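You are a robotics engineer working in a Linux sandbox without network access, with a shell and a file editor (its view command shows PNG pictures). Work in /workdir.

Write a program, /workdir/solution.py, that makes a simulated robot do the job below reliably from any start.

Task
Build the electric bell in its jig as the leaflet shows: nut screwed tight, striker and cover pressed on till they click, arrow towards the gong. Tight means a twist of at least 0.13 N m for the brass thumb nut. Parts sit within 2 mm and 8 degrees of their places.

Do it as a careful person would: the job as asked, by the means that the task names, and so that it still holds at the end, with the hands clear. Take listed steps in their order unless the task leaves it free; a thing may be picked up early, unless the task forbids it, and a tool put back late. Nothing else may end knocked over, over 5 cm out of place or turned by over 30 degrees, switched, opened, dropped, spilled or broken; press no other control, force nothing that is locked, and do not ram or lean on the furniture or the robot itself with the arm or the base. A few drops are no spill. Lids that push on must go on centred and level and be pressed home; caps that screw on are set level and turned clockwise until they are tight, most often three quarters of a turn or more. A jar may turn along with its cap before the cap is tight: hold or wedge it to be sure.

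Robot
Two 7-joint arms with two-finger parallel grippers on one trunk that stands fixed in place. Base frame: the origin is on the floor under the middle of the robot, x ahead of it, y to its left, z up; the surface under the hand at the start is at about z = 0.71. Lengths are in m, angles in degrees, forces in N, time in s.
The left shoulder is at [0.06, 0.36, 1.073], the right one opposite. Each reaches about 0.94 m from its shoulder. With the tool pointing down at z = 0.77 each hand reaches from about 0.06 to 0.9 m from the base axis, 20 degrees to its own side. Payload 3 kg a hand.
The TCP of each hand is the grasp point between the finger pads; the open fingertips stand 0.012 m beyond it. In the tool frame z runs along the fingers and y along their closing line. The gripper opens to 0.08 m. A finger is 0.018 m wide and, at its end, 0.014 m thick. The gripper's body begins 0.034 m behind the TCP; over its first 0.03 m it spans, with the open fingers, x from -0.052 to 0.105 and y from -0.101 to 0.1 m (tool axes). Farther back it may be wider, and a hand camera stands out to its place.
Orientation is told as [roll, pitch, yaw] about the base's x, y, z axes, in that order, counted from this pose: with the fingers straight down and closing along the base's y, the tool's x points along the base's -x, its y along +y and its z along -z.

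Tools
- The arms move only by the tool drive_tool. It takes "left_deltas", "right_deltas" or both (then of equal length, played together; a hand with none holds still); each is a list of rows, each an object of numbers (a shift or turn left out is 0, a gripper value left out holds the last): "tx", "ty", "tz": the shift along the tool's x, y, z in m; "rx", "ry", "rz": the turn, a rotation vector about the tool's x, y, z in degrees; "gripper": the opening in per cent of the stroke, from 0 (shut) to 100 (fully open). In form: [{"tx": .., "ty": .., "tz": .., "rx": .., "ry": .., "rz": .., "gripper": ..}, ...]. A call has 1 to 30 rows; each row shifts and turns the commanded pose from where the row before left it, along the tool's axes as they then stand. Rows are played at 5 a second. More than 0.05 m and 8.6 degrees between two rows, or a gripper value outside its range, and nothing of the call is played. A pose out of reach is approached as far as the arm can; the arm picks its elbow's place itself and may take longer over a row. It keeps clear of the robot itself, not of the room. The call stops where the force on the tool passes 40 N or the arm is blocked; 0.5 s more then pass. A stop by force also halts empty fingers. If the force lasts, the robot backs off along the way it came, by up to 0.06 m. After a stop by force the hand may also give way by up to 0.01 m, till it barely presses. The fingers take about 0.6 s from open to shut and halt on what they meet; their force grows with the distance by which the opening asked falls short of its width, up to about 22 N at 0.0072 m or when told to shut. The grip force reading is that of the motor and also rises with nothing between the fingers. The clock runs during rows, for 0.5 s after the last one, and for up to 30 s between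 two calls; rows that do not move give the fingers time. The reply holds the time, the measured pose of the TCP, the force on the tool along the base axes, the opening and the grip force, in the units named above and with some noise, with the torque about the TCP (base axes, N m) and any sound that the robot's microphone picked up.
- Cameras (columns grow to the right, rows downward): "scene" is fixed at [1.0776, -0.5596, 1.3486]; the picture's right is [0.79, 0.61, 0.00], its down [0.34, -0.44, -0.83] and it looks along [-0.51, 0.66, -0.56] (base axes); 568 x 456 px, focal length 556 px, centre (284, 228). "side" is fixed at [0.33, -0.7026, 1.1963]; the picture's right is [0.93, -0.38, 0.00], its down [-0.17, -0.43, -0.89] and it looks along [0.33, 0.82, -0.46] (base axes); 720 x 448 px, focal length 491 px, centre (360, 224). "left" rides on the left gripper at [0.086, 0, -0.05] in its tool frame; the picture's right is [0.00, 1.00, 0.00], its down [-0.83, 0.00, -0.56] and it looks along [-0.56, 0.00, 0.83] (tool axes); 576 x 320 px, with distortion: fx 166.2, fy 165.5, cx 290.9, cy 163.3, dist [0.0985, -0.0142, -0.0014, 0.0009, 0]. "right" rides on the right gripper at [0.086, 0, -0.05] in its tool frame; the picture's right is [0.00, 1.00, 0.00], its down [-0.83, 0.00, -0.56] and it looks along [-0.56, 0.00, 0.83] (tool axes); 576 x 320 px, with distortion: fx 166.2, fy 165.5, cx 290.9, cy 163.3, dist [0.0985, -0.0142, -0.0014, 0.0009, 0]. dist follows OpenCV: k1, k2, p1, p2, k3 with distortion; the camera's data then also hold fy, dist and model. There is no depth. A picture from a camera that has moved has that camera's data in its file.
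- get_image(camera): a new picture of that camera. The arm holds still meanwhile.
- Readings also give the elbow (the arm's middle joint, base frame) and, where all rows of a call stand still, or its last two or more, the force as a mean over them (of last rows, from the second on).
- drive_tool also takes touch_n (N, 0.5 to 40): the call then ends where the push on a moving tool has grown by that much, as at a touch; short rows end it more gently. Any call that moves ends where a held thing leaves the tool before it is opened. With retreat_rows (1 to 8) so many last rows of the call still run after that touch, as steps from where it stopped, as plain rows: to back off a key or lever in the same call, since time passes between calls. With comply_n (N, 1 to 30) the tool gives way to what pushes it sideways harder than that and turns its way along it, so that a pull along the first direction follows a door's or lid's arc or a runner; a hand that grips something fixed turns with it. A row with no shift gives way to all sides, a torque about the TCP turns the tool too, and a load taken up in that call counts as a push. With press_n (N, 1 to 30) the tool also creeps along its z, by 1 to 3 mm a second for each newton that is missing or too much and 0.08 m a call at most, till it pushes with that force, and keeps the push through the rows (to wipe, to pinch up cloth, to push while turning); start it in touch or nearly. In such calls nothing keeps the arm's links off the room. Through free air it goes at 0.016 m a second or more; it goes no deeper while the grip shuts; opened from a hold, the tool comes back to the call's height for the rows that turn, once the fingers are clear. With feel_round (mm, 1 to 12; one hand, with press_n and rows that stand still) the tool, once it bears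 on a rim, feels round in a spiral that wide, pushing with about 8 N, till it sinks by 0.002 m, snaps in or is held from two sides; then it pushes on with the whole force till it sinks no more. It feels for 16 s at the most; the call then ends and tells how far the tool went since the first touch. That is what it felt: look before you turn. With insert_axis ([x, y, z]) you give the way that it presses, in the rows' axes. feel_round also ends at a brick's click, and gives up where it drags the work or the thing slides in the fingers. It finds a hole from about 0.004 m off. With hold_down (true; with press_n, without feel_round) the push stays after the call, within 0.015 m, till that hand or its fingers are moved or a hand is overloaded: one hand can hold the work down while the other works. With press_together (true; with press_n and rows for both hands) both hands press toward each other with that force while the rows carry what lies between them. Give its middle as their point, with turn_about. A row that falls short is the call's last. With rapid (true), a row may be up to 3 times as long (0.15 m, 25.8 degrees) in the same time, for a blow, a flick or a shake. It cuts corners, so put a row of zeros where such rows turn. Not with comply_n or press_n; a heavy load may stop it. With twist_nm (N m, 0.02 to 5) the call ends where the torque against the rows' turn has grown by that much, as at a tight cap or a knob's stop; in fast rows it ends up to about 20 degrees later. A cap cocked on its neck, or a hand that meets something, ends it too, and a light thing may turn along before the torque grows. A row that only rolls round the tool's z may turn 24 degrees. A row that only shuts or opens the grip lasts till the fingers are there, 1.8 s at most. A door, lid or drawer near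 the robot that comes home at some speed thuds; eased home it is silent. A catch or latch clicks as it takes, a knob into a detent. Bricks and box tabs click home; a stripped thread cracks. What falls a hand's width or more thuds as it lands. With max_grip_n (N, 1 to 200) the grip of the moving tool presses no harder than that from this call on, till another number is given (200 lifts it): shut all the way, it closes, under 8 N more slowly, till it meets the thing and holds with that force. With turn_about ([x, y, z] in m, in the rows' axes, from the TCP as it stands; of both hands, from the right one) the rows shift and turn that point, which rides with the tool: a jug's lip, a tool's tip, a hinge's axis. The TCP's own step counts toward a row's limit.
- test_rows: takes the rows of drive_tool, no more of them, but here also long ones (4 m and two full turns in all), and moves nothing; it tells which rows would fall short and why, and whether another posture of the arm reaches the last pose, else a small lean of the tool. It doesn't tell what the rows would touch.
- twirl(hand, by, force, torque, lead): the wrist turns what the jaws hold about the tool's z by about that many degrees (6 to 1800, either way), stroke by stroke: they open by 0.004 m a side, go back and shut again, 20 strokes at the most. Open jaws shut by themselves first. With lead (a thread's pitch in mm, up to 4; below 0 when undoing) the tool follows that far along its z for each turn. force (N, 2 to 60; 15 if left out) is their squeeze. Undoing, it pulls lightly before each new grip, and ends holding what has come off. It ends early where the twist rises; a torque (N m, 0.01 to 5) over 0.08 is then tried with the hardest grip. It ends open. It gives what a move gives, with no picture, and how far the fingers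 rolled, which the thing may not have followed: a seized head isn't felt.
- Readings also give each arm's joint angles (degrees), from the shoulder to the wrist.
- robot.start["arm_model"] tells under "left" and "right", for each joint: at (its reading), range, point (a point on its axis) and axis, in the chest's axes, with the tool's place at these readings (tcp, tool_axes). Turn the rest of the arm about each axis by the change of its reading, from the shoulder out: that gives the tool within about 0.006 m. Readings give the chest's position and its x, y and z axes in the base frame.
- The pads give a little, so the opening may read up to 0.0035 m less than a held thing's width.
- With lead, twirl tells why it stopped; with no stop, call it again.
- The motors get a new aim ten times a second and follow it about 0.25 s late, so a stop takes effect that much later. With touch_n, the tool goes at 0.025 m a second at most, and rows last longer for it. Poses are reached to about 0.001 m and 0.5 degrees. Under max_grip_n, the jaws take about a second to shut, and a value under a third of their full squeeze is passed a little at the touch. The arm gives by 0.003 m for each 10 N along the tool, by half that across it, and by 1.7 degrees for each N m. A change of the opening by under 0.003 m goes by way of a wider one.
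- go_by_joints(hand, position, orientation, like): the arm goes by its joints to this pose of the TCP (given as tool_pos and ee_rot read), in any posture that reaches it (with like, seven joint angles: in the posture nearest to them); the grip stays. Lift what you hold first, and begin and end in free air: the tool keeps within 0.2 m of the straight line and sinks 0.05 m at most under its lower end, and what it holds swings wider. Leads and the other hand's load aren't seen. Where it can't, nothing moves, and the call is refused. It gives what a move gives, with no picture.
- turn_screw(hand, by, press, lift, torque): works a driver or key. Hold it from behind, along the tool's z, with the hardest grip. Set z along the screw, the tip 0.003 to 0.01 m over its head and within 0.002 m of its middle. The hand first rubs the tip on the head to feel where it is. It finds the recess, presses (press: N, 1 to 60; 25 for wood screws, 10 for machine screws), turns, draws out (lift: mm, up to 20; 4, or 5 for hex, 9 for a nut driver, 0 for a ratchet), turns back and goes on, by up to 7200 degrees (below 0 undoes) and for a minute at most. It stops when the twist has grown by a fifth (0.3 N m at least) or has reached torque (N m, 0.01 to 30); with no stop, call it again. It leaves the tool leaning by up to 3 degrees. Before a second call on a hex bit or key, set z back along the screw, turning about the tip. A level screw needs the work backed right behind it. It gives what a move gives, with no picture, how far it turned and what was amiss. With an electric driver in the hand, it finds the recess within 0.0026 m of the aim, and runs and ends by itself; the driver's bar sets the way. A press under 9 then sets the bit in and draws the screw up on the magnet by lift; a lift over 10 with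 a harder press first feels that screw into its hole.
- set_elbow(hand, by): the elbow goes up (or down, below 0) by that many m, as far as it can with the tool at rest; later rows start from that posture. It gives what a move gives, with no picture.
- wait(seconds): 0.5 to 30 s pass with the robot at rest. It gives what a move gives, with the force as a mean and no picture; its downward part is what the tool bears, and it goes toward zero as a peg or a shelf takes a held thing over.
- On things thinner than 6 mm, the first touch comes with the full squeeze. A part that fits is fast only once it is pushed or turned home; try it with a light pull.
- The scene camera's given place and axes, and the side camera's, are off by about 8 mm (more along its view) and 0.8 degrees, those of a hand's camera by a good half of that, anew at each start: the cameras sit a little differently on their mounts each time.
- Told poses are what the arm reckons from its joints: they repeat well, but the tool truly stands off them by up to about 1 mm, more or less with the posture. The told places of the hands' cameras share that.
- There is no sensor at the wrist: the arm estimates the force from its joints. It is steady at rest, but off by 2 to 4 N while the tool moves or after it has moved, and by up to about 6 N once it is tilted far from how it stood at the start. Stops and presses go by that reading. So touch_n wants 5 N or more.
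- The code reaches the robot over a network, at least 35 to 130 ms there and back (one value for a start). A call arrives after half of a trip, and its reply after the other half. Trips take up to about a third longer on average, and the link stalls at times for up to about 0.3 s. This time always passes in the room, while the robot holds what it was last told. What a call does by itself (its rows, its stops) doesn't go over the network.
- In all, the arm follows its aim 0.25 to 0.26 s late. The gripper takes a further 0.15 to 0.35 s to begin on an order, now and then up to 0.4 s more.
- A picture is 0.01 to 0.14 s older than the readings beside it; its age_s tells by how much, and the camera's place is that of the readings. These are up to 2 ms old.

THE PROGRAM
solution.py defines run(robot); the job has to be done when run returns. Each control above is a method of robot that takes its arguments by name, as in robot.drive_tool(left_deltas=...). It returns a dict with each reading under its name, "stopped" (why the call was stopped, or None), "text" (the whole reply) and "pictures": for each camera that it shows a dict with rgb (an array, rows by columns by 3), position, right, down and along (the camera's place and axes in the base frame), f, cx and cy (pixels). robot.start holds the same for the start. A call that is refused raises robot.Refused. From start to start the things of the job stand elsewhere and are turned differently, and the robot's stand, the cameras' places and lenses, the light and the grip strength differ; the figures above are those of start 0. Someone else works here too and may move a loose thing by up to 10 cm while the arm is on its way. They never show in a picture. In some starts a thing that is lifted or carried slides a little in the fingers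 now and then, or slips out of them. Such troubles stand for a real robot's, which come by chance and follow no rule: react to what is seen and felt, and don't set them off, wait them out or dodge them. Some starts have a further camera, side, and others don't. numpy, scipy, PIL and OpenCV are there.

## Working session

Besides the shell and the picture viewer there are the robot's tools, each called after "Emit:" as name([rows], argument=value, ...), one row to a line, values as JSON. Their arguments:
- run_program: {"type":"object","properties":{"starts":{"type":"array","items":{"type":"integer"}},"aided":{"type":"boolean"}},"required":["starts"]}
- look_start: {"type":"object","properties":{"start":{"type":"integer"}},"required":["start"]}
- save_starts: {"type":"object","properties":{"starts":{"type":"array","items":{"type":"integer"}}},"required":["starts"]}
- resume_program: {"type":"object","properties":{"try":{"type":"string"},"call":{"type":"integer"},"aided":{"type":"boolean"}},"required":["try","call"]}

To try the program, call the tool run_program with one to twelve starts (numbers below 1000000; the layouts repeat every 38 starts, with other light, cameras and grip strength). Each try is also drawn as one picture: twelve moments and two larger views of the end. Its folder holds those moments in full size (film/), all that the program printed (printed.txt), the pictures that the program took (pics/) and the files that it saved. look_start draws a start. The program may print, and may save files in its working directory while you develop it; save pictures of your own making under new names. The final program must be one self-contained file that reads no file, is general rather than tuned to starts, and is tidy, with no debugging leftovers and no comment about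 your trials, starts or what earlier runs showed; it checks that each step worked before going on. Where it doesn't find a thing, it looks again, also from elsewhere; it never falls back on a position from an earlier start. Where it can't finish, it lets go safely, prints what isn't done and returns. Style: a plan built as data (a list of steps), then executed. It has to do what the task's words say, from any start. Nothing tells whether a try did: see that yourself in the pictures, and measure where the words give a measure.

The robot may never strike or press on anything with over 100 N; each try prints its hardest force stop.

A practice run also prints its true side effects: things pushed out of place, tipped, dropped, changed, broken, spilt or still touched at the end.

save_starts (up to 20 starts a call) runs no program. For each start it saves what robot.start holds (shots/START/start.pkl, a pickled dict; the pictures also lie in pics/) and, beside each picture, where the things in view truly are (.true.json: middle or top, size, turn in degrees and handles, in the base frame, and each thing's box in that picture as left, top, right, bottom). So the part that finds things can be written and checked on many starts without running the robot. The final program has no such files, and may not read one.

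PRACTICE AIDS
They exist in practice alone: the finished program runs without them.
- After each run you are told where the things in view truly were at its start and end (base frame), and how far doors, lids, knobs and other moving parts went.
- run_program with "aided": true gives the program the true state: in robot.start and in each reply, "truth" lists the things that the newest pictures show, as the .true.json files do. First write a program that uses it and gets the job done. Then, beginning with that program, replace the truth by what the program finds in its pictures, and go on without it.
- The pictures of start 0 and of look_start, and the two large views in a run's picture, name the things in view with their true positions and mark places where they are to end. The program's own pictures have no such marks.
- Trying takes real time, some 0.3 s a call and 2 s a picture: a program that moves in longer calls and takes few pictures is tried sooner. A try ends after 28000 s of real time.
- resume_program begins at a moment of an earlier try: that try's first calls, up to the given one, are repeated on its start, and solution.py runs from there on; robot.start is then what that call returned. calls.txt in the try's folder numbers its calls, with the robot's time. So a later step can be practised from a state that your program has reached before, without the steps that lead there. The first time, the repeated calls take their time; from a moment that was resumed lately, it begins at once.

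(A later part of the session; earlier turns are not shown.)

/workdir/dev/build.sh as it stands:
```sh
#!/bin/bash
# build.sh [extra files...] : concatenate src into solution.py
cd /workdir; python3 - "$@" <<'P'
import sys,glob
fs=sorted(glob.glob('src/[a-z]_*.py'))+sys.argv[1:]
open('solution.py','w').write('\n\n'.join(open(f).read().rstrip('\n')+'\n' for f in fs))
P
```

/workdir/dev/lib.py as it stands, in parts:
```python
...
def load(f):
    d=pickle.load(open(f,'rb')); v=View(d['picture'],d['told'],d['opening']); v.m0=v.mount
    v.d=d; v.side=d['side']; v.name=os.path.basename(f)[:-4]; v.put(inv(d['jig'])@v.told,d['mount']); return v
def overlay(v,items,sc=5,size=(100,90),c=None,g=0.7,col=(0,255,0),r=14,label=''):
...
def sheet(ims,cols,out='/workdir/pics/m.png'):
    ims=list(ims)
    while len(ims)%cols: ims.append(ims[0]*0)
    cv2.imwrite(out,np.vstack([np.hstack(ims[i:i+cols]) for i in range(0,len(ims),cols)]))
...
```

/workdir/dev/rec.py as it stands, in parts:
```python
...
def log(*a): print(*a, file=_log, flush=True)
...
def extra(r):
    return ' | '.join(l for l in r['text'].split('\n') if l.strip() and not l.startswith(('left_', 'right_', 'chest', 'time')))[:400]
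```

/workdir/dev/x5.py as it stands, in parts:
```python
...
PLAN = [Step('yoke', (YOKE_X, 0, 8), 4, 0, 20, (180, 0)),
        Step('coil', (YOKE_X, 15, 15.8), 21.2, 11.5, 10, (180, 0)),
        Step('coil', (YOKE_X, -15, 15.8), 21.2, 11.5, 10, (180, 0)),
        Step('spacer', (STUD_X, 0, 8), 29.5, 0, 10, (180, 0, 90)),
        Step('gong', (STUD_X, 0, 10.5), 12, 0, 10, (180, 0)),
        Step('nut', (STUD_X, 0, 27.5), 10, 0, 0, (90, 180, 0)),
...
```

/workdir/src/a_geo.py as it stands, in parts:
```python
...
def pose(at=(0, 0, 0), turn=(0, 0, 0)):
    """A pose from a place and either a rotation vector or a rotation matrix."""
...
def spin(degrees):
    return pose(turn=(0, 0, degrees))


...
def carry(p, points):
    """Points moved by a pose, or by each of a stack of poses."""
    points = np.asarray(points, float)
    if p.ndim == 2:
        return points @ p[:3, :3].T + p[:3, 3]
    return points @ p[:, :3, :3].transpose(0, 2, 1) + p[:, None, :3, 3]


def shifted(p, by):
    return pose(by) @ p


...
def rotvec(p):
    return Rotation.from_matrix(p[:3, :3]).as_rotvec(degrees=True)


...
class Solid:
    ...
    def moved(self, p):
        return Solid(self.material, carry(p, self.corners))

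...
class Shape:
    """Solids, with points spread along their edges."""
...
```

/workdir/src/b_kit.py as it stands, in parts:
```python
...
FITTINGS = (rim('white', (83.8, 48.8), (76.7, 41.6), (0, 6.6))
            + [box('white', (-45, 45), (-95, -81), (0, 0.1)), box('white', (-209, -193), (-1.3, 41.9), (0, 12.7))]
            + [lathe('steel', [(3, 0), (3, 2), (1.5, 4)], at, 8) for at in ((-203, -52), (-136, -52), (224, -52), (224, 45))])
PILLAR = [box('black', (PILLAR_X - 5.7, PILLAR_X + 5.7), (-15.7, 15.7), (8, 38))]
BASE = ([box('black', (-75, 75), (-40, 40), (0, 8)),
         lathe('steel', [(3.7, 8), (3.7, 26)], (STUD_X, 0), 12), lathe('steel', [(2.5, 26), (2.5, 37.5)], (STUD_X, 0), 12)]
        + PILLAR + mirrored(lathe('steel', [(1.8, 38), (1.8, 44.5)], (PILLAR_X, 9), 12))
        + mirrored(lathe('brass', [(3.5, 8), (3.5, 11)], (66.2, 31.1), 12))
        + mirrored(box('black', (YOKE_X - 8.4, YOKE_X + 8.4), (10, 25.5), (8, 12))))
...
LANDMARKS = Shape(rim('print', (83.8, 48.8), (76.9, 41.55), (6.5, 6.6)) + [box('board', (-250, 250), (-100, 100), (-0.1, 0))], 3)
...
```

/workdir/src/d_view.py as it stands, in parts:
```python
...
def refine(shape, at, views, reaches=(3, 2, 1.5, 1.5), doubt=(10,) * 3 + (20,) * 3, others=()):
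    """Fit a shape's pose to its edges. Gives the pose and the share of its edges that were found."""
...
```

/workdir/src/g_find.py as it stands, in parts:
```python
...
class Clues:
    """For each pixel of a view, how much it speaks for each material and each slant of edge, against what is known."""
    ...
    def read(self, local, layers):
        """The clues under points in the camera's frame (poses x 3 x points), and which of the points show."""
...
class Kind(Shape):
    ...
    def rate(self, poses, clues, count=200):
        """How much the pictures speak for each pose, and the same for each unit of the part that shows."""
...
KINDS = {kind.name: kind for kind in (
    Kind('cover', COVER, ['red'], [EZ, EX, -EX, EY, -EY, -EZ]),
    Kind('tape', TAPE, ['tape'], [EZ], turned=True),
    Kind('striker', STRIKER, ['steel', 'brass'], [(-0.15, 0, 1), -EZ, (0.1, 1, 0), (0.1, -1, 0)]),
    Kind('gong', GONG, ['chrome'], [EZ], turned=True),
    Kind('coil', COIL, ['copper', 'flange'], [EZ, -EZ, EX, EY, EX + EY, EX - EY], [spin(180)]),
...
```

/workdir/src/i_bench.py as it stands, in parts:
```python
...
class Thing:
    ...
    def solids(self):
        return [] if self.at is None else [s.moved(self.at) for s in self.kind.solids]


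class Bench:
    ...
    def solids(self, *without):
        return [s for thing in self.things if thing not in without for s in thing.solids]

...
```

```bash
cd /workdir && cut -c1-260 runs/012_start29/log.txt | sed "s/'tz': 1.38[0-9e-]*//"
```

```text
dict_keys(['stopped', 'text', 'time', 'left_tool_pos', 'left_ee_rot', 'left_wrist_force', 'left_mean force', 'left_ft_torque', 'left_gripper_width', 'left_grip_force', 'left_joint angles', 'left_elbow', 'right_tool_pos', 'right_ee_rot', 'right_wrist_force', 'r
t476 {'tz': 0.003} 1 {} [ 535.  -113.5  766.4] [1.9, 0.2, -1.0] F [0.2, -0.1, -1.5] T [-0.01, 0.02, 0.09] w31.0 0.1 None 
t477 {'rz': -20} 6 {} [ 535.1 -113.3  766.6] [-1.1, -1.8, 119.1] F [1.1, 1.2, -1.6] T [-0.08, 0.12, 0.01] w31.0 0.0 None 
t479 {'gripper': 0} 1 {} [ 535.2 -113.3  766.6] [-1.1, -1.8, 118.9] F [1.0, -0.8, -1.7] T [0.11, 0.08, 0.13] w18.6 38.5 None 
t480 {'rz': 5, } 2 {} [ 534.9 -113.3  766.5] [-0.5, -2.0, 109.1] F [-1.4, 1.9, -1.4] T [-0.14, 0.08, 0.28] w18.6 38.0 None 
t480 {'rz': 5, } 2 {} [ 535.  -113.7  766.5] [-0.3, -2.0, 99.2] F [0.7, 2.1, -2.6] T [-0.29, 0.38, 0.26] w18.8 38.0 None 
t481 {'rz': 5, } 2 {} [ 535.  -113.7  766.5] [0.4, -2.1, 88.8] F [-0.6, 1.3, -1.8] T [-0.04, 0.01, 0.1] w19.1 38.1 None 
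t482 {'rz': 5, } 2 {} [ 534.8 -113.8  766.5] [0.5, -1.9, 78.8] F [-1.7, 0.7, -0.7] T [-0.12, 0.05, 0.16] w18.6 37.8 None 
t483 {'rz': 5, } 2 {} [ 534.9 -113.4  766.4] [0.6, -2.0, 69.3] F [1.2, -1.1, -1.5] T [0.04, 0.19, 0.31] w18.8 38.5 None 
t484 {'rz': 5, } 2 {} [ 534.8 -113.4  766.4] [0.9, -1.9, 59.0] F [-0.2, 0.1, -1.9] T [-0.03, 0.01, 0.26] w19.1 37.8 None 
t485 {'rz': 5, } 2 {} [ 535.3 -113.8  766.4] [1.1, -1.7, 49.0] F [-0.5, 1.5, -2.2] T [-0.06, 0.05, 0.19] w18.8 37.9 None 
t486 {'rz': 5, } 2 {} [ 534.9 -113.6  766.5] [1.4, -1.5, 39.2] F [-0.4, 0.4, -2.1] T [0.08, -0.02, 0.31] w18.8 38.4 None 
t487 {'rz': 5, } 2 {} [ 534.9 -113.5  766.3] [1.6, -1.1, 28.9] F [-0.4, 0.0, -2.2] T [-0.09, -0.05, 0.21] w19.1 37.8 None 
t488 {'rz': 5, } 2 {} [ 534.8 -113.5  766.3] [1.6, -0.4, 18.9] F [0.2, 0.7, -2.4] T [-0.02, 0.01, 0.22] w18.8 38.1 None 
t489 {'rz': 5, } 2 {} [ 535.1 -113.4  766.3] [1.7, -0.4, 9.2] F [1.9, 0.5, -2.1] T [-0.21, 0.14, 0.44] w18.8 37.8 None 
t490 {'rz': 5, } 2 {} [ 535.1 -113.5  766.3] [1.8, 0.1, -1.1] F [-0.6, 0.4, -0.7] T [-0.05, 0.07, 0.2] w19.1 37.8 None 
t491 {'gripper': 36} 1 {} [ 535.1 -113.5  766.3] [1.8, 0.1, -1.1] F [-0.3, -0.3, -1.1] T [0.02, 0.08, 0.13] w29.0 0.1 None 
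t493 {'rz': -20} 6 {} [ 535.  -113.1  766.4] [-0.7, -1.7, 119.6] F [0.9, 0.5, -1.1] T [0.11, 0.11, 0.06] w29.0 0.0 None 
t494 {'gripper': 0} 1 {} [ 535.3 -113.5  766.3] [-0.7, -1.7, 118.8] F [2.0, -0.3, -1.2] T [0.02, 0.26, 0.12] w19.1 37.8 None 
t496 {'rz': 5, } 2 {} [ 535.1 -113.7  766.3] [-0.5, -1.8, 109.1] F [-0.7, 0.2, -2.2] T [-0.16, 0.07, 0.15] w18.8 38.0 None 
t496 {'rz': 5, } 2 {} [ 535.  -114.2  766.1] [-0.2, -2.1, 99.3] F [0.6, -1.6, -2.0] T [-0.12, 0.24, 0.31] w18.6 38.3 None 
t497 {'rz': 5, } 2 {} [ 534.8 -113.9  766.2] [-0.1, -2.1, 89.1] F [-0.6, 0.7, -1.4] T [0.0, 0.07, 0.1] w19.1 37.6 None 
t498 {'rz': 5, } 2 {} [ 535.2 -113.6  766.2] [0.4, -2.1, 78.9] F [-0.7, -0.8, -1.1] T [-0.1, 0.1, 0.1] w18.8 37.8 None 
t499 {'rz': 5, } 2 {} [ 534.7 -113.7  766.2] [0.8, -2.0, 69.4] F [0.8, 0.5, -1.2] T [0.08, 0.08, 0.48] w18.8 38.5 None 
t500 {'rz': 5, } 2 {} [ 534.4 -114.   766.2] [0.9, -1.7, 59.1] F [-2.0, 0.2, -2.1] T [0.03, 0.08, 0.26] w19.1 38.3 None 
t501 {'rz': 5, } 2 {} [ 535.2 -113.5  766.4] [1.4, -1.4, 48.9] F [-0.9, 0.7, -1.4] T [-0.16, 0.11, 0.06] w18.8 37.5 None 
t502 {'rz': 5, } 2 {} [ 535.1 -113.6  766.5] [1.4, -1.0, 39.4] F [-1.6, 0.2, -3.2] T [-0.06, -0.11, 0.37] w18.8 38.1 None 
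t503 {'rz': 5, } 2 {} [ 535.1 -113.6  766.3] [1.8, -1.0, 29.0] F [-1.6, -1.2, -2.9] T [0.06, -0.19, 0.32] w19.1 37.9 None 
t504 {'rz': 5, } 2 {} [ 535.3 -113.6  766.3] [1.7, -0.6, 19.0] F [1.6, 0.2, -3.0] T [-0.08, 0.18, 0.05] w18.8 37.6 None 
t505 {'rz': 5, } 2 {} [ 535.1 -113.7  766.3] [1.8, -0.3, 9.3] F [-0.5, 0.5, 0.4] T [-0.11, 0.03, 0.27] w18.8 38.0 None 
t506 {'rz': 5, } 2 {} [ 535.1 -113.8  766.3] [1.9, 0.2, -0.9] F [-0.5, 0.1, -1.1] T [-0.16, -0.01, 0.25] w19.1 37.9 None 
t507 {'gripper': 36} 1 {} [ 535.1 -113.8  766.3] [1.9, 0.2, -1.4] F [-0.6, -0.6, -2.3] T [-0.02, -0.01, 0.08] w29.0 0.0 None 
t509 {'rz': -20} 6 {} [ 535.1 -113.4  766.4] [-0.6, -1.7, 119.2] F [-0.1, -0.4, -2.0] T [0.05, -0.06, -0.08] w29.0 0.0 None 
t510 {'gripper': 0} 1 {} [ 535.3 -113.9  766.3] [-1.1, -2.0, 118.9] F [0.7, 0.8, -1.9] T [-0.1, 0.05, 0.0] w19.1 37.7 None 
t511 {'rz': 5, } 2 {} [ 535.1 -114.   766.2] [-0.5, -1.8, 109.0] F [0.7, -0.5, -1.8] T [-0.15, 0.1, 0.22] w18.8 37.7 None 
t512 {'rz': 5, } 2 {} [ 535.  -114.3  766.2] [-0.1, -2.1, 99.4] F [1.0, -0.5, -3.2] T [0.09, 0.3, 0.3] w18.6 38.0 None 
t513 {'rz': 5, } 2 {} [ 534.9 -113.8  766.2] [0.0, -2.2, 89.0] F [-2.9, -0.4, -2.1] T [-0.06, 0.03, 0.28] w19.1 38.3 None 
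t514 {'rz': 5, } 2 {} [ 534.9 -114.1  766.2] [0.6, -2.2, 78.9] F [-1.2, -0.6, -1.0] T [-0.03, 0.0, 0.11] w18.8 38.2 None 
t515 {'rz': 5, } 2 {} [ 534.7 -114.1  766.3] [0.8, -1.9, 69.2] F [-2.7, -2.6, 0.9] T [-0.14, 0.06, 0.32] w18.6 37.8 None 
t516 {'rz': 5, } 2 {} [ 534.6 -113.8  766.1] [1.0, -1.8, 58.8] F [-1.4, -1.8, -1.7] T [0.04, -0.01, 0.21] w19.1 38.0 None 
t517 {'rz': 5, } 2 {} [ 535.3 -113.7  766.2] [1.4, -1.6, 48.9] F [-0.8, -0.5, -1.9] T [-0.05, 0.05, 0.09] w18.8 37.9 None 
t518 {'rz': 5, } 2 {} [ 534.9 -113.7  766.4] [1.4, -1.4, 39.1] F [-1.0, -0.8, -2.9] T [0.02, 0.05, 0.3] w18.6 37.8 None 
t519 {'rz': 5, } 2 {} [ 534.8 -113.6  766.2] [1.7, -1.1, 29.2] F [0.3, 0.7, -1.6] T [-0.06, 0.0, 0.4] w19.1 38.0 None 
t520 {'rz': 5, } 2 {} [ 534.8 -113.7  766. ] [1.7, -0.5, 18.8] F [0.6, -0.9, -0.5] T [-0.08, 0.08, 0.14] w19.1 38.1 None 
t521 {'rz': 5, } 2 {} [ 534.9 -113.7  766.1] [1.6, -0.4, 9.2] F [-0.6, 0.2, -2.3] T [-0.13, -0.06, 0.22] w18.8 37.8 None 
t522 {'rz': 5, } 2 {} [ 534.8 -113.7  766.1] [1.7, 0.1, -1.1] F [-0.1, 1.4, -2.4] T [-0.23, 0.11, 0.27] w19.1 38.1 None 
t523 {'gripper': 36} 1 {} [ 534.8 -113.7  766.1] [2.0, 0.4, -1.1] F [0.1, 0.9, -2.5] T [-0.14, 0.09, 0.05] w29.0 0.2 None 
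```

```bash
cd /workdir && grep -h -o "grip_force[^,]*\|gf[0-9]*" runs/00[2-8]*/printed.txt runs/00[2-8]*/log.txt 2>/dev/null | sort | uniq -c | sort -k2 | tail; for r in 1 2 29; do grep -o "^   #[0-9]* t[0-9]* [lr] drive n1 g0 .*" runs/011_start$r/log.txt | awk '{print $3, $(NF-1), $NF}' | grep -v "\]" | head -0;  grep "g0  ->" runs/011_start$r/log.txt | sed -E 's/.* ([lr]) drive.*(w[0-9.]+ gf[0-9]+).*/\1 \2/' | tr '\n' ';'; echo; done
cat > dev/x6.py <<'E'
def run(robot):
    def say(k, r):
        log('t%.0f' % r['time'], k, np.array(r['right_tool_pos']) * 1000, r['right_ee_rot'], 'F', r['right_wrist_force'], 'T', r['right_ft_torque'], 'w%.1f' % (1000 * r['right_gripper_width']), r['right_grip_force'], r['stopped'], extra(r)[-120:])
    say('start', robot.start)
    r = robot.drive_tool(right_deltas=[dict(tz=0.002)])
    for t in (0.13, 0.14, 0.15, 0.16, 0.17, 0.18, 0.2):
        say(t, robot.twirl(hand='right', by=90, force=60, torque=t))
    robot.get_image(camera='right')
E
dev/build.sh dev/rec.py dev/x6.py
```

```text
      4 grip_force'
      3 grip_force: 0.0
      1 grip_force: 0.1
r w36.9 gf29;r w23.1 gf29;r w22.8 gf29;r w16.5 gf29;r w56.4 gf29;r w18.9 gf30;r w31.8 gf29;r w0.0 gf23;l w57.6 gf29;l w0.0 gf21;
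r w36.3 gf43;r w22.8 gf43;r w17.0 gf43;r w56.8 gf43;r w18.9 gf43;l w68.5 gf42;l w0.0 gf30;
r w36.5 gf38;r w22.9 gf38;r w17.1 gf38;r w56.8 gf38;r w19.1 gf38;r w31.3 gf38;r w0.0 gf26;r w68.4 gf38;r w68.4 gf37;
```

Emit:
resume_program(try="011_start1", call=228, aided=true)

```text
start 1: the program ran to its end; ended at 630 s after 9 calls; force stops 0; side effects: none; picture: runs/013_start1/film.png
truly, at the start (base frame, m): iron yoke middle [0.624, -0.196, 0.73], turned -97.0 degrees; bell coil middle [0.416, -0.065, 0.734], turned -82.0 degrees; bell coil middle [0.557, -0.112, 0.734], turned 73.0 degrees; white gong spacer middle [0.367, -0.114, 0.719], turned -27.0 degrees; chrome gong middle [0.453, -0.285, 0.73], turned -51.0 degrees; brass thumb nut middle [0.4, 0.014, 0.732], turned 24.0 degrees; bell striker middle [0.65, -0.086, 0.716], turned -19.0 degrees; red bell cover middle [0.625, 0.11, 0.741], turned 104.0 degrees; wound coil middle [0.848, 0.174, 0.937], turned -90.0 degrees; wound coil middle [0.848, 0.074, 0.937], turned -90.0 degrees; wound coil middle [0.848, -0.026, 0.937], turned -90.0 degrees; turret clamp lever middle [0.872, 0.27, 0.914], turned to -0.0 degrees (shut 0.0, open 55.0); tape strip end middle [0.831, 0.17, 0.8], turned to -0.0 degrees (shut 0.0, open 110.0); tape strip end middle [0.833, 0.128, 0.8], turned to -0.0 degrees (shut 0.0, open 110.0); black bell base middle [0.485, -0.027, 0.747], turned -90.0 degrees; bell board middle [0.485, -0.027, 0.724], turned -90.0 degrees
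truly, at the end (base frame, m): iron yoke middle [0.484, 0.003, 0.747], turned -90.0 degrees; bell coil middle [0.469, 0.003, 0.75], turned -90.0 degrees; bell coil middle [0.499, 0.003, 0.75], turned 90.0 degrees; white gong spacer middle [0.484, -0.063, 0.742], turned 62.0 degrees; chrome gong middle [0.485, -0.063, 0.744], turned 98.0 degrees; brass thumb nut middle [0.485, -0.063, 0.759], turned -90.0 degrees; bell striker middle [0.65, -0.086, 0.716], turned -19.0 degrees; red bell cover middle [0.626, 0.11, 0.741], turned 104.0 degrees; black bell base middle [0.485, -0.027, 0.747], turned -90.0 degrees; bell board middle [0.485, -0.027, 0.724], turned -90.0 degrees; started masking tape roll middle [0.683, -0.179, 0.714], turned -92.0 degrees; tape strip middle [0.758, -0.203, 0.8], turned -85.0 degrees; tape strip middle [0.757, -0.225, 0.8], turned -85.0 degrees; tape strip length middle [0.77, -0.202, 0.8], turned to -0.1 degrees (shut 0.0, open 110.0); tape strip length middle [0.77, -0.224, 0.8], turned to -0.1 degrees (shut 0.0, open 110.0); tape strip length middle [0.782, -0.201, 0.8], turned to 0.1 degrees (shut 0.0, open 110.0)
truly, parts that move: turret clamp lever turns from 0 (shut) to 55 (open) degrees: -0 at the start, -0 to -0 on the way, -0 at the end; tape strip end turns from 0 (shut) to 110 (open) degrees: -0 at the start, -0 to -0 on the way, -0 at the end; tape strip end turns from 0 (shut) to 110 (open) degrees: -0 at the start, -0 to -0 on the way, -0 at the end; tape strip length turns from 0 (shut) to 110 (open) degrees: -0.1 at the start, -0.1 to -0.1 on the way, -0.1 at the end; tape strip length turns from 0 (shut) to 110 (open) degrees: -0 at the start, -0 to -0 on the way, -0 at the end; tape strip length turns from 0 (shut) to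 110 (open) degrees: 0.1 at the start, 0.1 to 0.1 on the way, 0.1 at the end; tape strip length turns from 0 (shut) to 110 (open) degrees: -0.1 at the start, -0.1 to -0.1 on the way, -0.1 at the end; tape strip length turns from 0 (shut) to 110 (open) degrees: 0.1 at the start, 0.1 to 0.1 on the way, 0.1 at the end
```

```bash
cd /workdir && cut -c1-330 runs/013_start1/log.txt
```

```text
t541 start [484.4 -62.9 767.3] [-2.7, -0.4, -0.7] F [-1.4, -1.8, -2.3] T [0.2, -0.24, 0.06] w30.9 0.1 None fingers rolled: 720.0 | strokes: 6
t554 0.13 [484.7 -62.7 765.8] [-1.6, -0.4, -4.8] F [-1.4, 0.1, -1.2] T [-0.11, -0.46, 0.16] w30.9 0.0 the twist at the wrist rose to the torque asked for fingers rolled: 2.0 | strokes: 2 | stopped: the twist at the wrist rose to the torque asked for
t567 0.14 [485.  -62.6 765.8] [-0.9, -0.4, -8.1] F [-1.9, -0.8, -2.1] T [0.03, -0.22, -0.03] w29.7 0.0 the twist at the wrist rose to the torque asked for fingers rolled: 2.0 | strokes: 2 | stopped: the twist at the wrist rose to the torque asked for
t579 0.15 [485.4 -62.7 765.9] [-0.5, -0.5, -11.1] F [-1.8, 0.2, -1.6] T [-0.16, -0.39, -0.02] w29.7 0.1 the twist at the wrist rose to the torque asked for fingers rolled: 2.0 | strokes: 2 | stopped: the twist at the wrist rose to the torque asked for
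t592 0.16 [486.2 -63.  766.1] [-0.2, -0.6, -14.9] F [-2.1, 1.3, -1.2] T [-0.21, -0.34, 0.07] w29.7 0.1 the twist at the wrist rose to the torque asked for fingers rolled: 2.0 | strokes: 2 | stopped: the twist at the wrist rose to the torque asked for
t605 0.17 [486.  -63.2 766.2] [-0.2, -0.5, -18.0] F [-2.1, 0.2, -2.9] T [-0.03, -0.43, 0.08] w29.7 0.1 the twist at the wrist rose to the torque asked for fingers rolled: 2.0 | strokes: 2 | stopped: the twist at the wrist rose to the torque asked for
t617 0.18 [485.6 -62.9 765.8] [-0.1, -0.5, -20.3] F [-1.4, -0.9, -1.2] T [0.11, -0.26, -0.1] w29.7 0.2 the twist at the wrist rose to the torque asked for fingers rolled: 2.0 | strokes: 2 | stopped: the twist at the wrist rose to the torque asked for
t630 0.2 [486.3 -63.6 766.1] [-0.1, -0.6, -24.1] F [-1.6, 0.3, -1.8] T [-0.1, -0.24, 0.0] w30.0 0.1 the twist at the wrist rose to the torque asked for fingers rolled: 2.0 | strokes: 2 | stopped: the twist at the wrist rose to the torque asked for
```

```bash
cd /workdir
cd dev && cat > t26.py <<'E'
from lib import *
src=open('x5.py').read(); exec(src.split('def one')[0])
BS=Shape(BASE,1.2); FR=Shape(LANDMARKS.solids[:4],1.5)
ims=[]
for run in ('011_start1','011_start2','011_start29'):
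    built=[]; k=0
    for f in sorted(glob.glob('/workdir/runs/%s/h*.pkl'%run)):
        n,H,P,D,name=pickle.load(open(f,'rb')); v=load('/workdir/runs/%s/v%03d.pkl'%(run,n)); kind=KINDS[name]
        st=[s for s in PLAN if s.part==name][k if name=='coil' else 0]; k+=name=='coil'
        mine=[s.moved(P) for s in kind.solids]
        F,qf=refine(FR,np.eye(4),[v],(3,2,1.5,1.5),(1,1,1,.2,.2,.3),mine+built+BASE)
        B,qb=refine(BS,F,[v],(3,2,1.5,1.5),(1.2,1.2,.3,.2,.2,.8),mine+built+FITTINGS[:4])
        print(run[4:],name.ljust(8),'both',carry(D,st.seat)-st.seat,'frame',carry(F,st.seat)-st.seat,round(qf,2),'base',carry(B,st.seat)-st.seat,rotvec(B),round(qb,2),'part',carry(P,kind.middle)-carry(H,kind.middle))
        if run=='011_start1': ims.append(overlay(v,[(kind,P),(BS,B)],sc=2.4,size=(260,200),c=(290,200),r=9))
        built+=[s.moved(pose(st.seat)) for s in kind.solids]
sheet(ims,3)
E
python3 t26.py
```

```text
start1 yoke     both [ 0.6  -0.02  0.79] frame [-0.    0.07  0.64] 0.52 base [0.2  0.22 0.52] [ 0.59  0.58 -0.24] 0.53 part [ 0.22 -0.06  0.53]
start1 coil     both [0.49 0.19 0.69] frame [0.67 0.19 0.71] 0.65 base [0.36 0.16 0.56] [ 0.09  0.21 -0.1 ] 0.5 part [-0.22  0.68  0.78]
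start1 coil     both [ 0.45 -0.    0.19] frame [0.45 0.1  0.34] 0.61 base [0.51 0.36 0.94] [ 0.59 -0.25  0.03] 0.57 part [-0.43 -0.23  0.7 ]
start1 spacer   both [ 0.1  -0.22  0.46] frame [ 0.1  -0.21  0.47] 0.67 base [ 0.17 -0.23  1.46] [ 0.08 -0.7  -0.14] 0.54 part [-0.39  0.11  0.2 ]
start1 gong     both [ 0.07 -0.03  0.52] frame [ 0.08 -0.03  0.54] 0.77 base [ 0.94 -0.17  1.69] [-0.01 -0.7  -0.2 ] 0.61 part [ 0.09 -0.01  0.29]
start1 nut      both [0.21 0.18 0.37] frame [0.1  0.16 0.42] 0.79 base [0.37 0.14 1.34] [-0.26 -0.32 -0.03] 0.5 part [-0.21  0.9   0.12]
start1 striker  both [0.87 0.16 0.5 ] frame [ 0.73 -0.    0.5 ] 0.61 base [1.67 0.68 1.26] [ 0.25 -0.31  0.04] 0.75 part [0.13 0.18 0.03]
start1 cover    both [-0.32 -0.41  0.27] frame [-0.33 -0.41  0.26] 0.8 base [-1.03 -0.81  0.67] [ 0.43 -0.17  0.05] 0.67 part [0.16 0.36 0.73]
start2 yoke     both [ 0.76 -0.08  0.68] frame [-0.    0.02  0.72] 0.53 base [0.47 0.25 0.5 ] [ 0.71  0.38 -0.21] 0.47 part [-0.1   0.03  0.5 ]
start2 coil     both [ 0.45 -0.14  0.19] frame [ 0.61 -0.22  0.31] 0.59 base [0.47 0.5  0.44] [ 0.53  0.14 -0.32] 0.47 part [-0.75 -0.18  0.31]
start2 spacer   both [ 0.18 -0.39  0.68] frame [ 0.17 -0.44  0.68] 0.78 base [ 0.67 -0.32  1.63] [ 0.33 -0.51 -0.22] 0.57 part [-0.25 -0.02  0.47]
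start2 gong     both [ 0.24 -0.15  0.58] frame [ 0.24 -0.2   0.57] 0.73 base [ 0.83 -0.04  1.74] [ 0.1  -0.8  -0.14] 0.64 part [0.25 0.07 0.23]
start2 nut      both [0.5  0.07 0.54] frame [0.48 0.07 0.48] 0.8 base [0.46 0.7  1.46] [-0.18 -0.4   0.18] 0.49 part [ 0.21  0.38 -0.62]
start2 cover    both [-0.   -0.16  0.61] frame [-0.   -0.16  0.6 ] 0.62 base [1.83 0.7  1.66] [ 0.01 -0.46 -0.13] 0.77 part [-0.07  0.69  0.63]
start29 yoke     both [0.44 0.06 0.48] frame [0.   0.12 0.49] 0.57 base [-0.02  0.3   0.14] [ 0.56  0.5  -0.21] 0.45 part [ 0.59 -0.17  0.98]
start29 coil     both [0.53 0.06 0.45] frame [0.18 0.09 0.36] 0.65 base [0.82 0.15 0.91] [-0.44 -0.3  -0.24] 0.49 part [-0.09  0.05  0.63]
start29 spacer   both [-0.06 -0.2   0.47] frame [-0.06  0.02  0.47] 0.82 base [ 0.08 -0.45  1.28] [ 0.23 -0.59 -0.01] 0.57 part [-0.35 -0.24  0.41]
start29 gong     both [-0.1  -0.21  0.5 ] frame [-0.09 -0.09  0.53] 0.77 base [ 0.91 -0.43  1.59] [ 0.22 -0.62 -0.05] 0.59 part [ 0.14 -0.47  0.45]
start29 nut      both [ 0.34 -0.    0.33] frame [ 0.19 -0.08  0.54] 0.82 base [ 0.75 -0.22  1.17] [-0.39 -0.2   0.07] 0.52 part [0.19 0.93 0.42]
start29 striker  both [0.39 0.33 0.64] frame [0.25 0.41 0.63] 0.65 base [1.93 0.71 2.49] [-0.14  0.12  0.17] 0.63 part [-0.11 -0.11 -0.47]
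start29 cover    both [-0.01  0.07  0.74] frame [0.   0.07 0.73] 0.56 base [0.24 1.21 0.83] [ 0.07  0.67 -0.63] 0.58 part [-0.   -1.13  0.86]
```

View /workdir/pics/m.png

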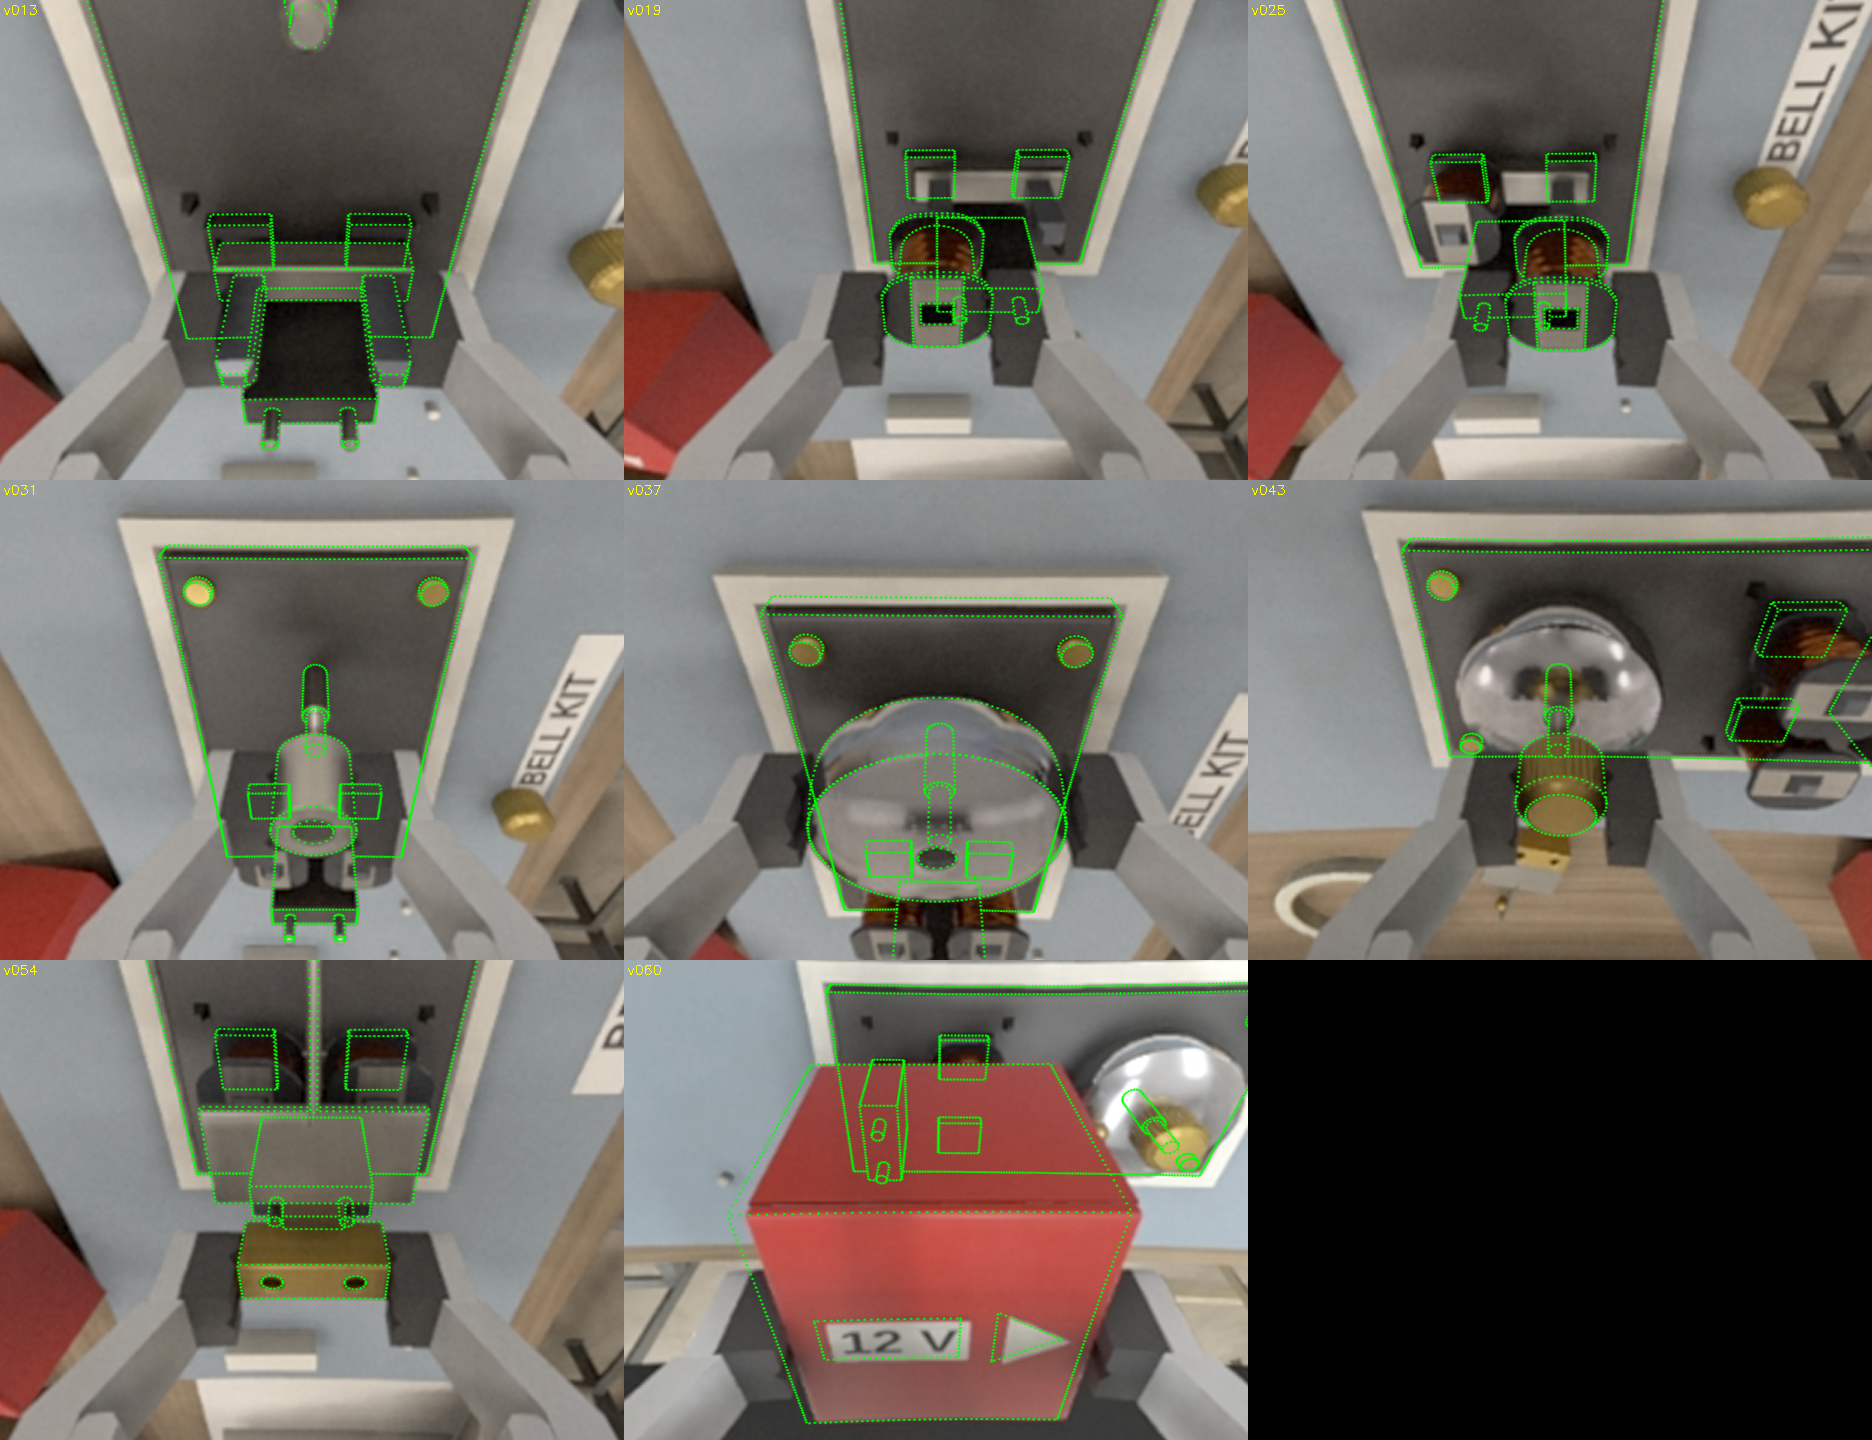

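```bash
cd /workdir/dev && cat > t27.py <<'E'
from lib import *
src=open('x5.py').read(); exec(src.split('def one')[0])
FR=Shape(LANDMARKS.solids[:4],1.5)
for run in ('011_start1','011_start2','011_start29'):
    built=[]; k=0; prev=None
    for f in sorted(glob.glob('/workdir/runs/%s/c0*.pkl'%run)):
        ns,at,name=pickle.load(open(f,'rb')); vs=[load('/workdir/runs/%s/v%03d.pkl'%(run,n)) for n in ns]; kind=KINDS[name]
        st=[s for s in PLAN if s.part==name][k if name=='coil' else 0]; k+=name=='coil'
        S=pose(st.seat); out=run[4:]+' '+name.ljust(8)
        for tag,views in (('here',vs),('absent',prev)):
            if views is None: continue
            cl=[Clues(v,built) for v in views]
            ups=np.arange(-1,14,1.0); P=np.array([shifted(S,(0,0,u)) for u in ups]); t,s=kind.rate(P,cl)
            A,share=refine(kind,P[t.argmax()],views,(2,1.5,1.5),(1,1,1,2,2,4),PILLAR+built)
            t2,s2=kind.rate(np.array([A,A@pose(kind.middle,(180,0,0))@pose(-kind.middle),A@spin(90),A@spin(180)]),cl)
            out+=' | %s up%2d %s %s sh%.2f q%s'%(tag,ups[t.argmax()],(A-S)[:3,3].round(1),rotvec(A).round(0) if tag=='here' else '',share,(t2/s2).round(1) if tag=='here' else round(t2[0]/s2[0],2))
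        print(out); prev=vs
        built+=[s.moved(S) for s in kind.solids]
E
python3 t27.py
```

```text
start1 yoke     | here up 1 [0.1 0.  0.5] [-0. -1. -0.] sh0.66 q[ 0.5 -0.3 -0.9  0.5]
start1 coil     | here up 0 [0.2 0.2 0.8] [0. 2. 2.] sh0.63 q[0.4 0.1 0.  0.4] | absent up-1 [-0.5  0.  -2.1]  sh0.14 q-0.72
start1 coil     | here up 1 [0.3 0.4 0.9] [1. 1. 0.] sh0.59 q[ 0.3 -0.  -0.   0.3] | absent up-1 [ 0.3  0.7 -1.3]  sh0.23 q-0.64
start1 spacer   | here up 0 [0.7 0.1 0.8] [-1.  0. -0.] sh0.67 q[1. 1. 1. 1.] | absent up-1 [-0.1  0.  -0. ]  sh0.13 q-0.75
start1 gong     | here up 1 [ 0.4 -0.3  1.1] [-1. -2.  0.] sh0.47 q[ 0.9 -0.2  0.9  0.9] | absent up-1 [ 0.1 -0.4 -1.2]  sh0.06 q-0.93
start1 nut      | here up 1 [ 0.4 -0.5  1.2] [-1. -1.  1.] sh0.51 q[1.6 1.1 1.5 1.6] | absent up-1 [ 0.3 -0.2 -1.8]  sh0.20 q-0.64
start1 striker  | here up 1 [0.1 0.1 0.7] [-0.  0.  0.] sh0.68 q[ 0.7 -0.  -0.7 -0.3] | absent up-1 [-0.2  0.9 -1.6]  sh0.13 q-0.71
start1 cover    | here up 2 [-0.2 -0.3  1.2] [0. 0. 1.] sh0.74 q[2.4 2.4 0.9 2.1] | absent up-1 [-0.8 -0.7 -2.2]  sh0.06 q-0.99
start2 yoke     | here up 0 [ 0.6 -0.3  1. ] [ 0. -1. -0.] sh0.68 q[ 0.6 -0.4 -0.9  0.5]
start2 coil     | here up 2 [ 0.3 -0.2  1.6] [-0.  2. -2.] sh0.60 q[0.5 0.  0.  0.4] | absent up 2 [-0.1 -0.2  2. ]  sh0.23 q-0.63
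start2 spacer   | here up 2 [0.2 1.1 0.8] [ 1. -0.  0.] sh0.61 q[0.8 0.8 0.8 0.8] | absent up-1 [ 0.4  0.6 -1.5]  sh0.18 q-0.77
start2 gong     | here up 1 [-0.2 -0.5  0.4] [-1. -1. -0.] sh0.46 q[ 0.6 -0.2  0.5  0.6] | absent up 8 [-0.3  0.2  7.9]  sh0.13 q-0.68
start2 nut      | here up 1 [ 0.2 -0.7  1.1] [-1. -1. -1.] sh0.57 q[1.4 1.  1.5 1.5] | absent up-1 [-0.3 -0.4 -2.1]  sh0.24 q-0.66
start2 cover    | here up 1 [0.2 0.3 1. ] [-0.  0.  1.] sh0.74 q[2.5 2.4 1.1 2. ] | absent up 7 [-0.4  0.5  7.5]  sh0.10 q-0.97
start29 yoke     | here up 1 [0.3 0.3 0.5] [ 0. -1.  1.] sh0.64 q[ 0.5 -0.3 -0.9  0.5]
start29 coil     | here up 0 [ 0.2 -0.5  1. ] [1. 0. 0.] sh0.51 q[ 0.4  0.2 -0.   0.4] | absent up 2 [-0.3  0.4  1.9]  sh0.19 q-0.69
start29 spacer   | here up 1 [ 0.8 -0.6  0.6] [-1. -0. -0.] sh0.67 q[0.9 0.9 1.  1. ] | absent up-1 [ 0.2 -0.  -0.7]  sh0.10 q-0.75
start29 gong     | here up 0 [ 0.6 -0.6  1. ] [-1. -2.  0.] sh0.41 q[ 0.8 -0.2  0.8  0.8] | absent up-1 [ 0.  -0.7 -0.5]  sh0.06 q-0.94
start29 nut      | here up 0 [ 0.1 -0.6  0.3] [-1.  0.  1.] sh0.45 q[1.4 1.  1.4 1.4] | absent up 0 [-0.2  0.1 -0.6]  sh0.13 q-0.6
start29 striker  | here up 1 [-0.3 -0.1  0.9] [-0.  1. -0.] sh0.62 q[ 0.8  0.1 -0.7 -0.2] | absent up-1 [-0.2  1.  -2.6]  sh0.16 q-0.6
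start29 cover    | here up 2 [ 2.5 -0.   2. ] [-0. -2.  0.] sh0.48 q[2.4 2.5 1.1 2.2] | absent up-1 [-1.6  1.1 -1.2]  sh0.13 q-1.0
```

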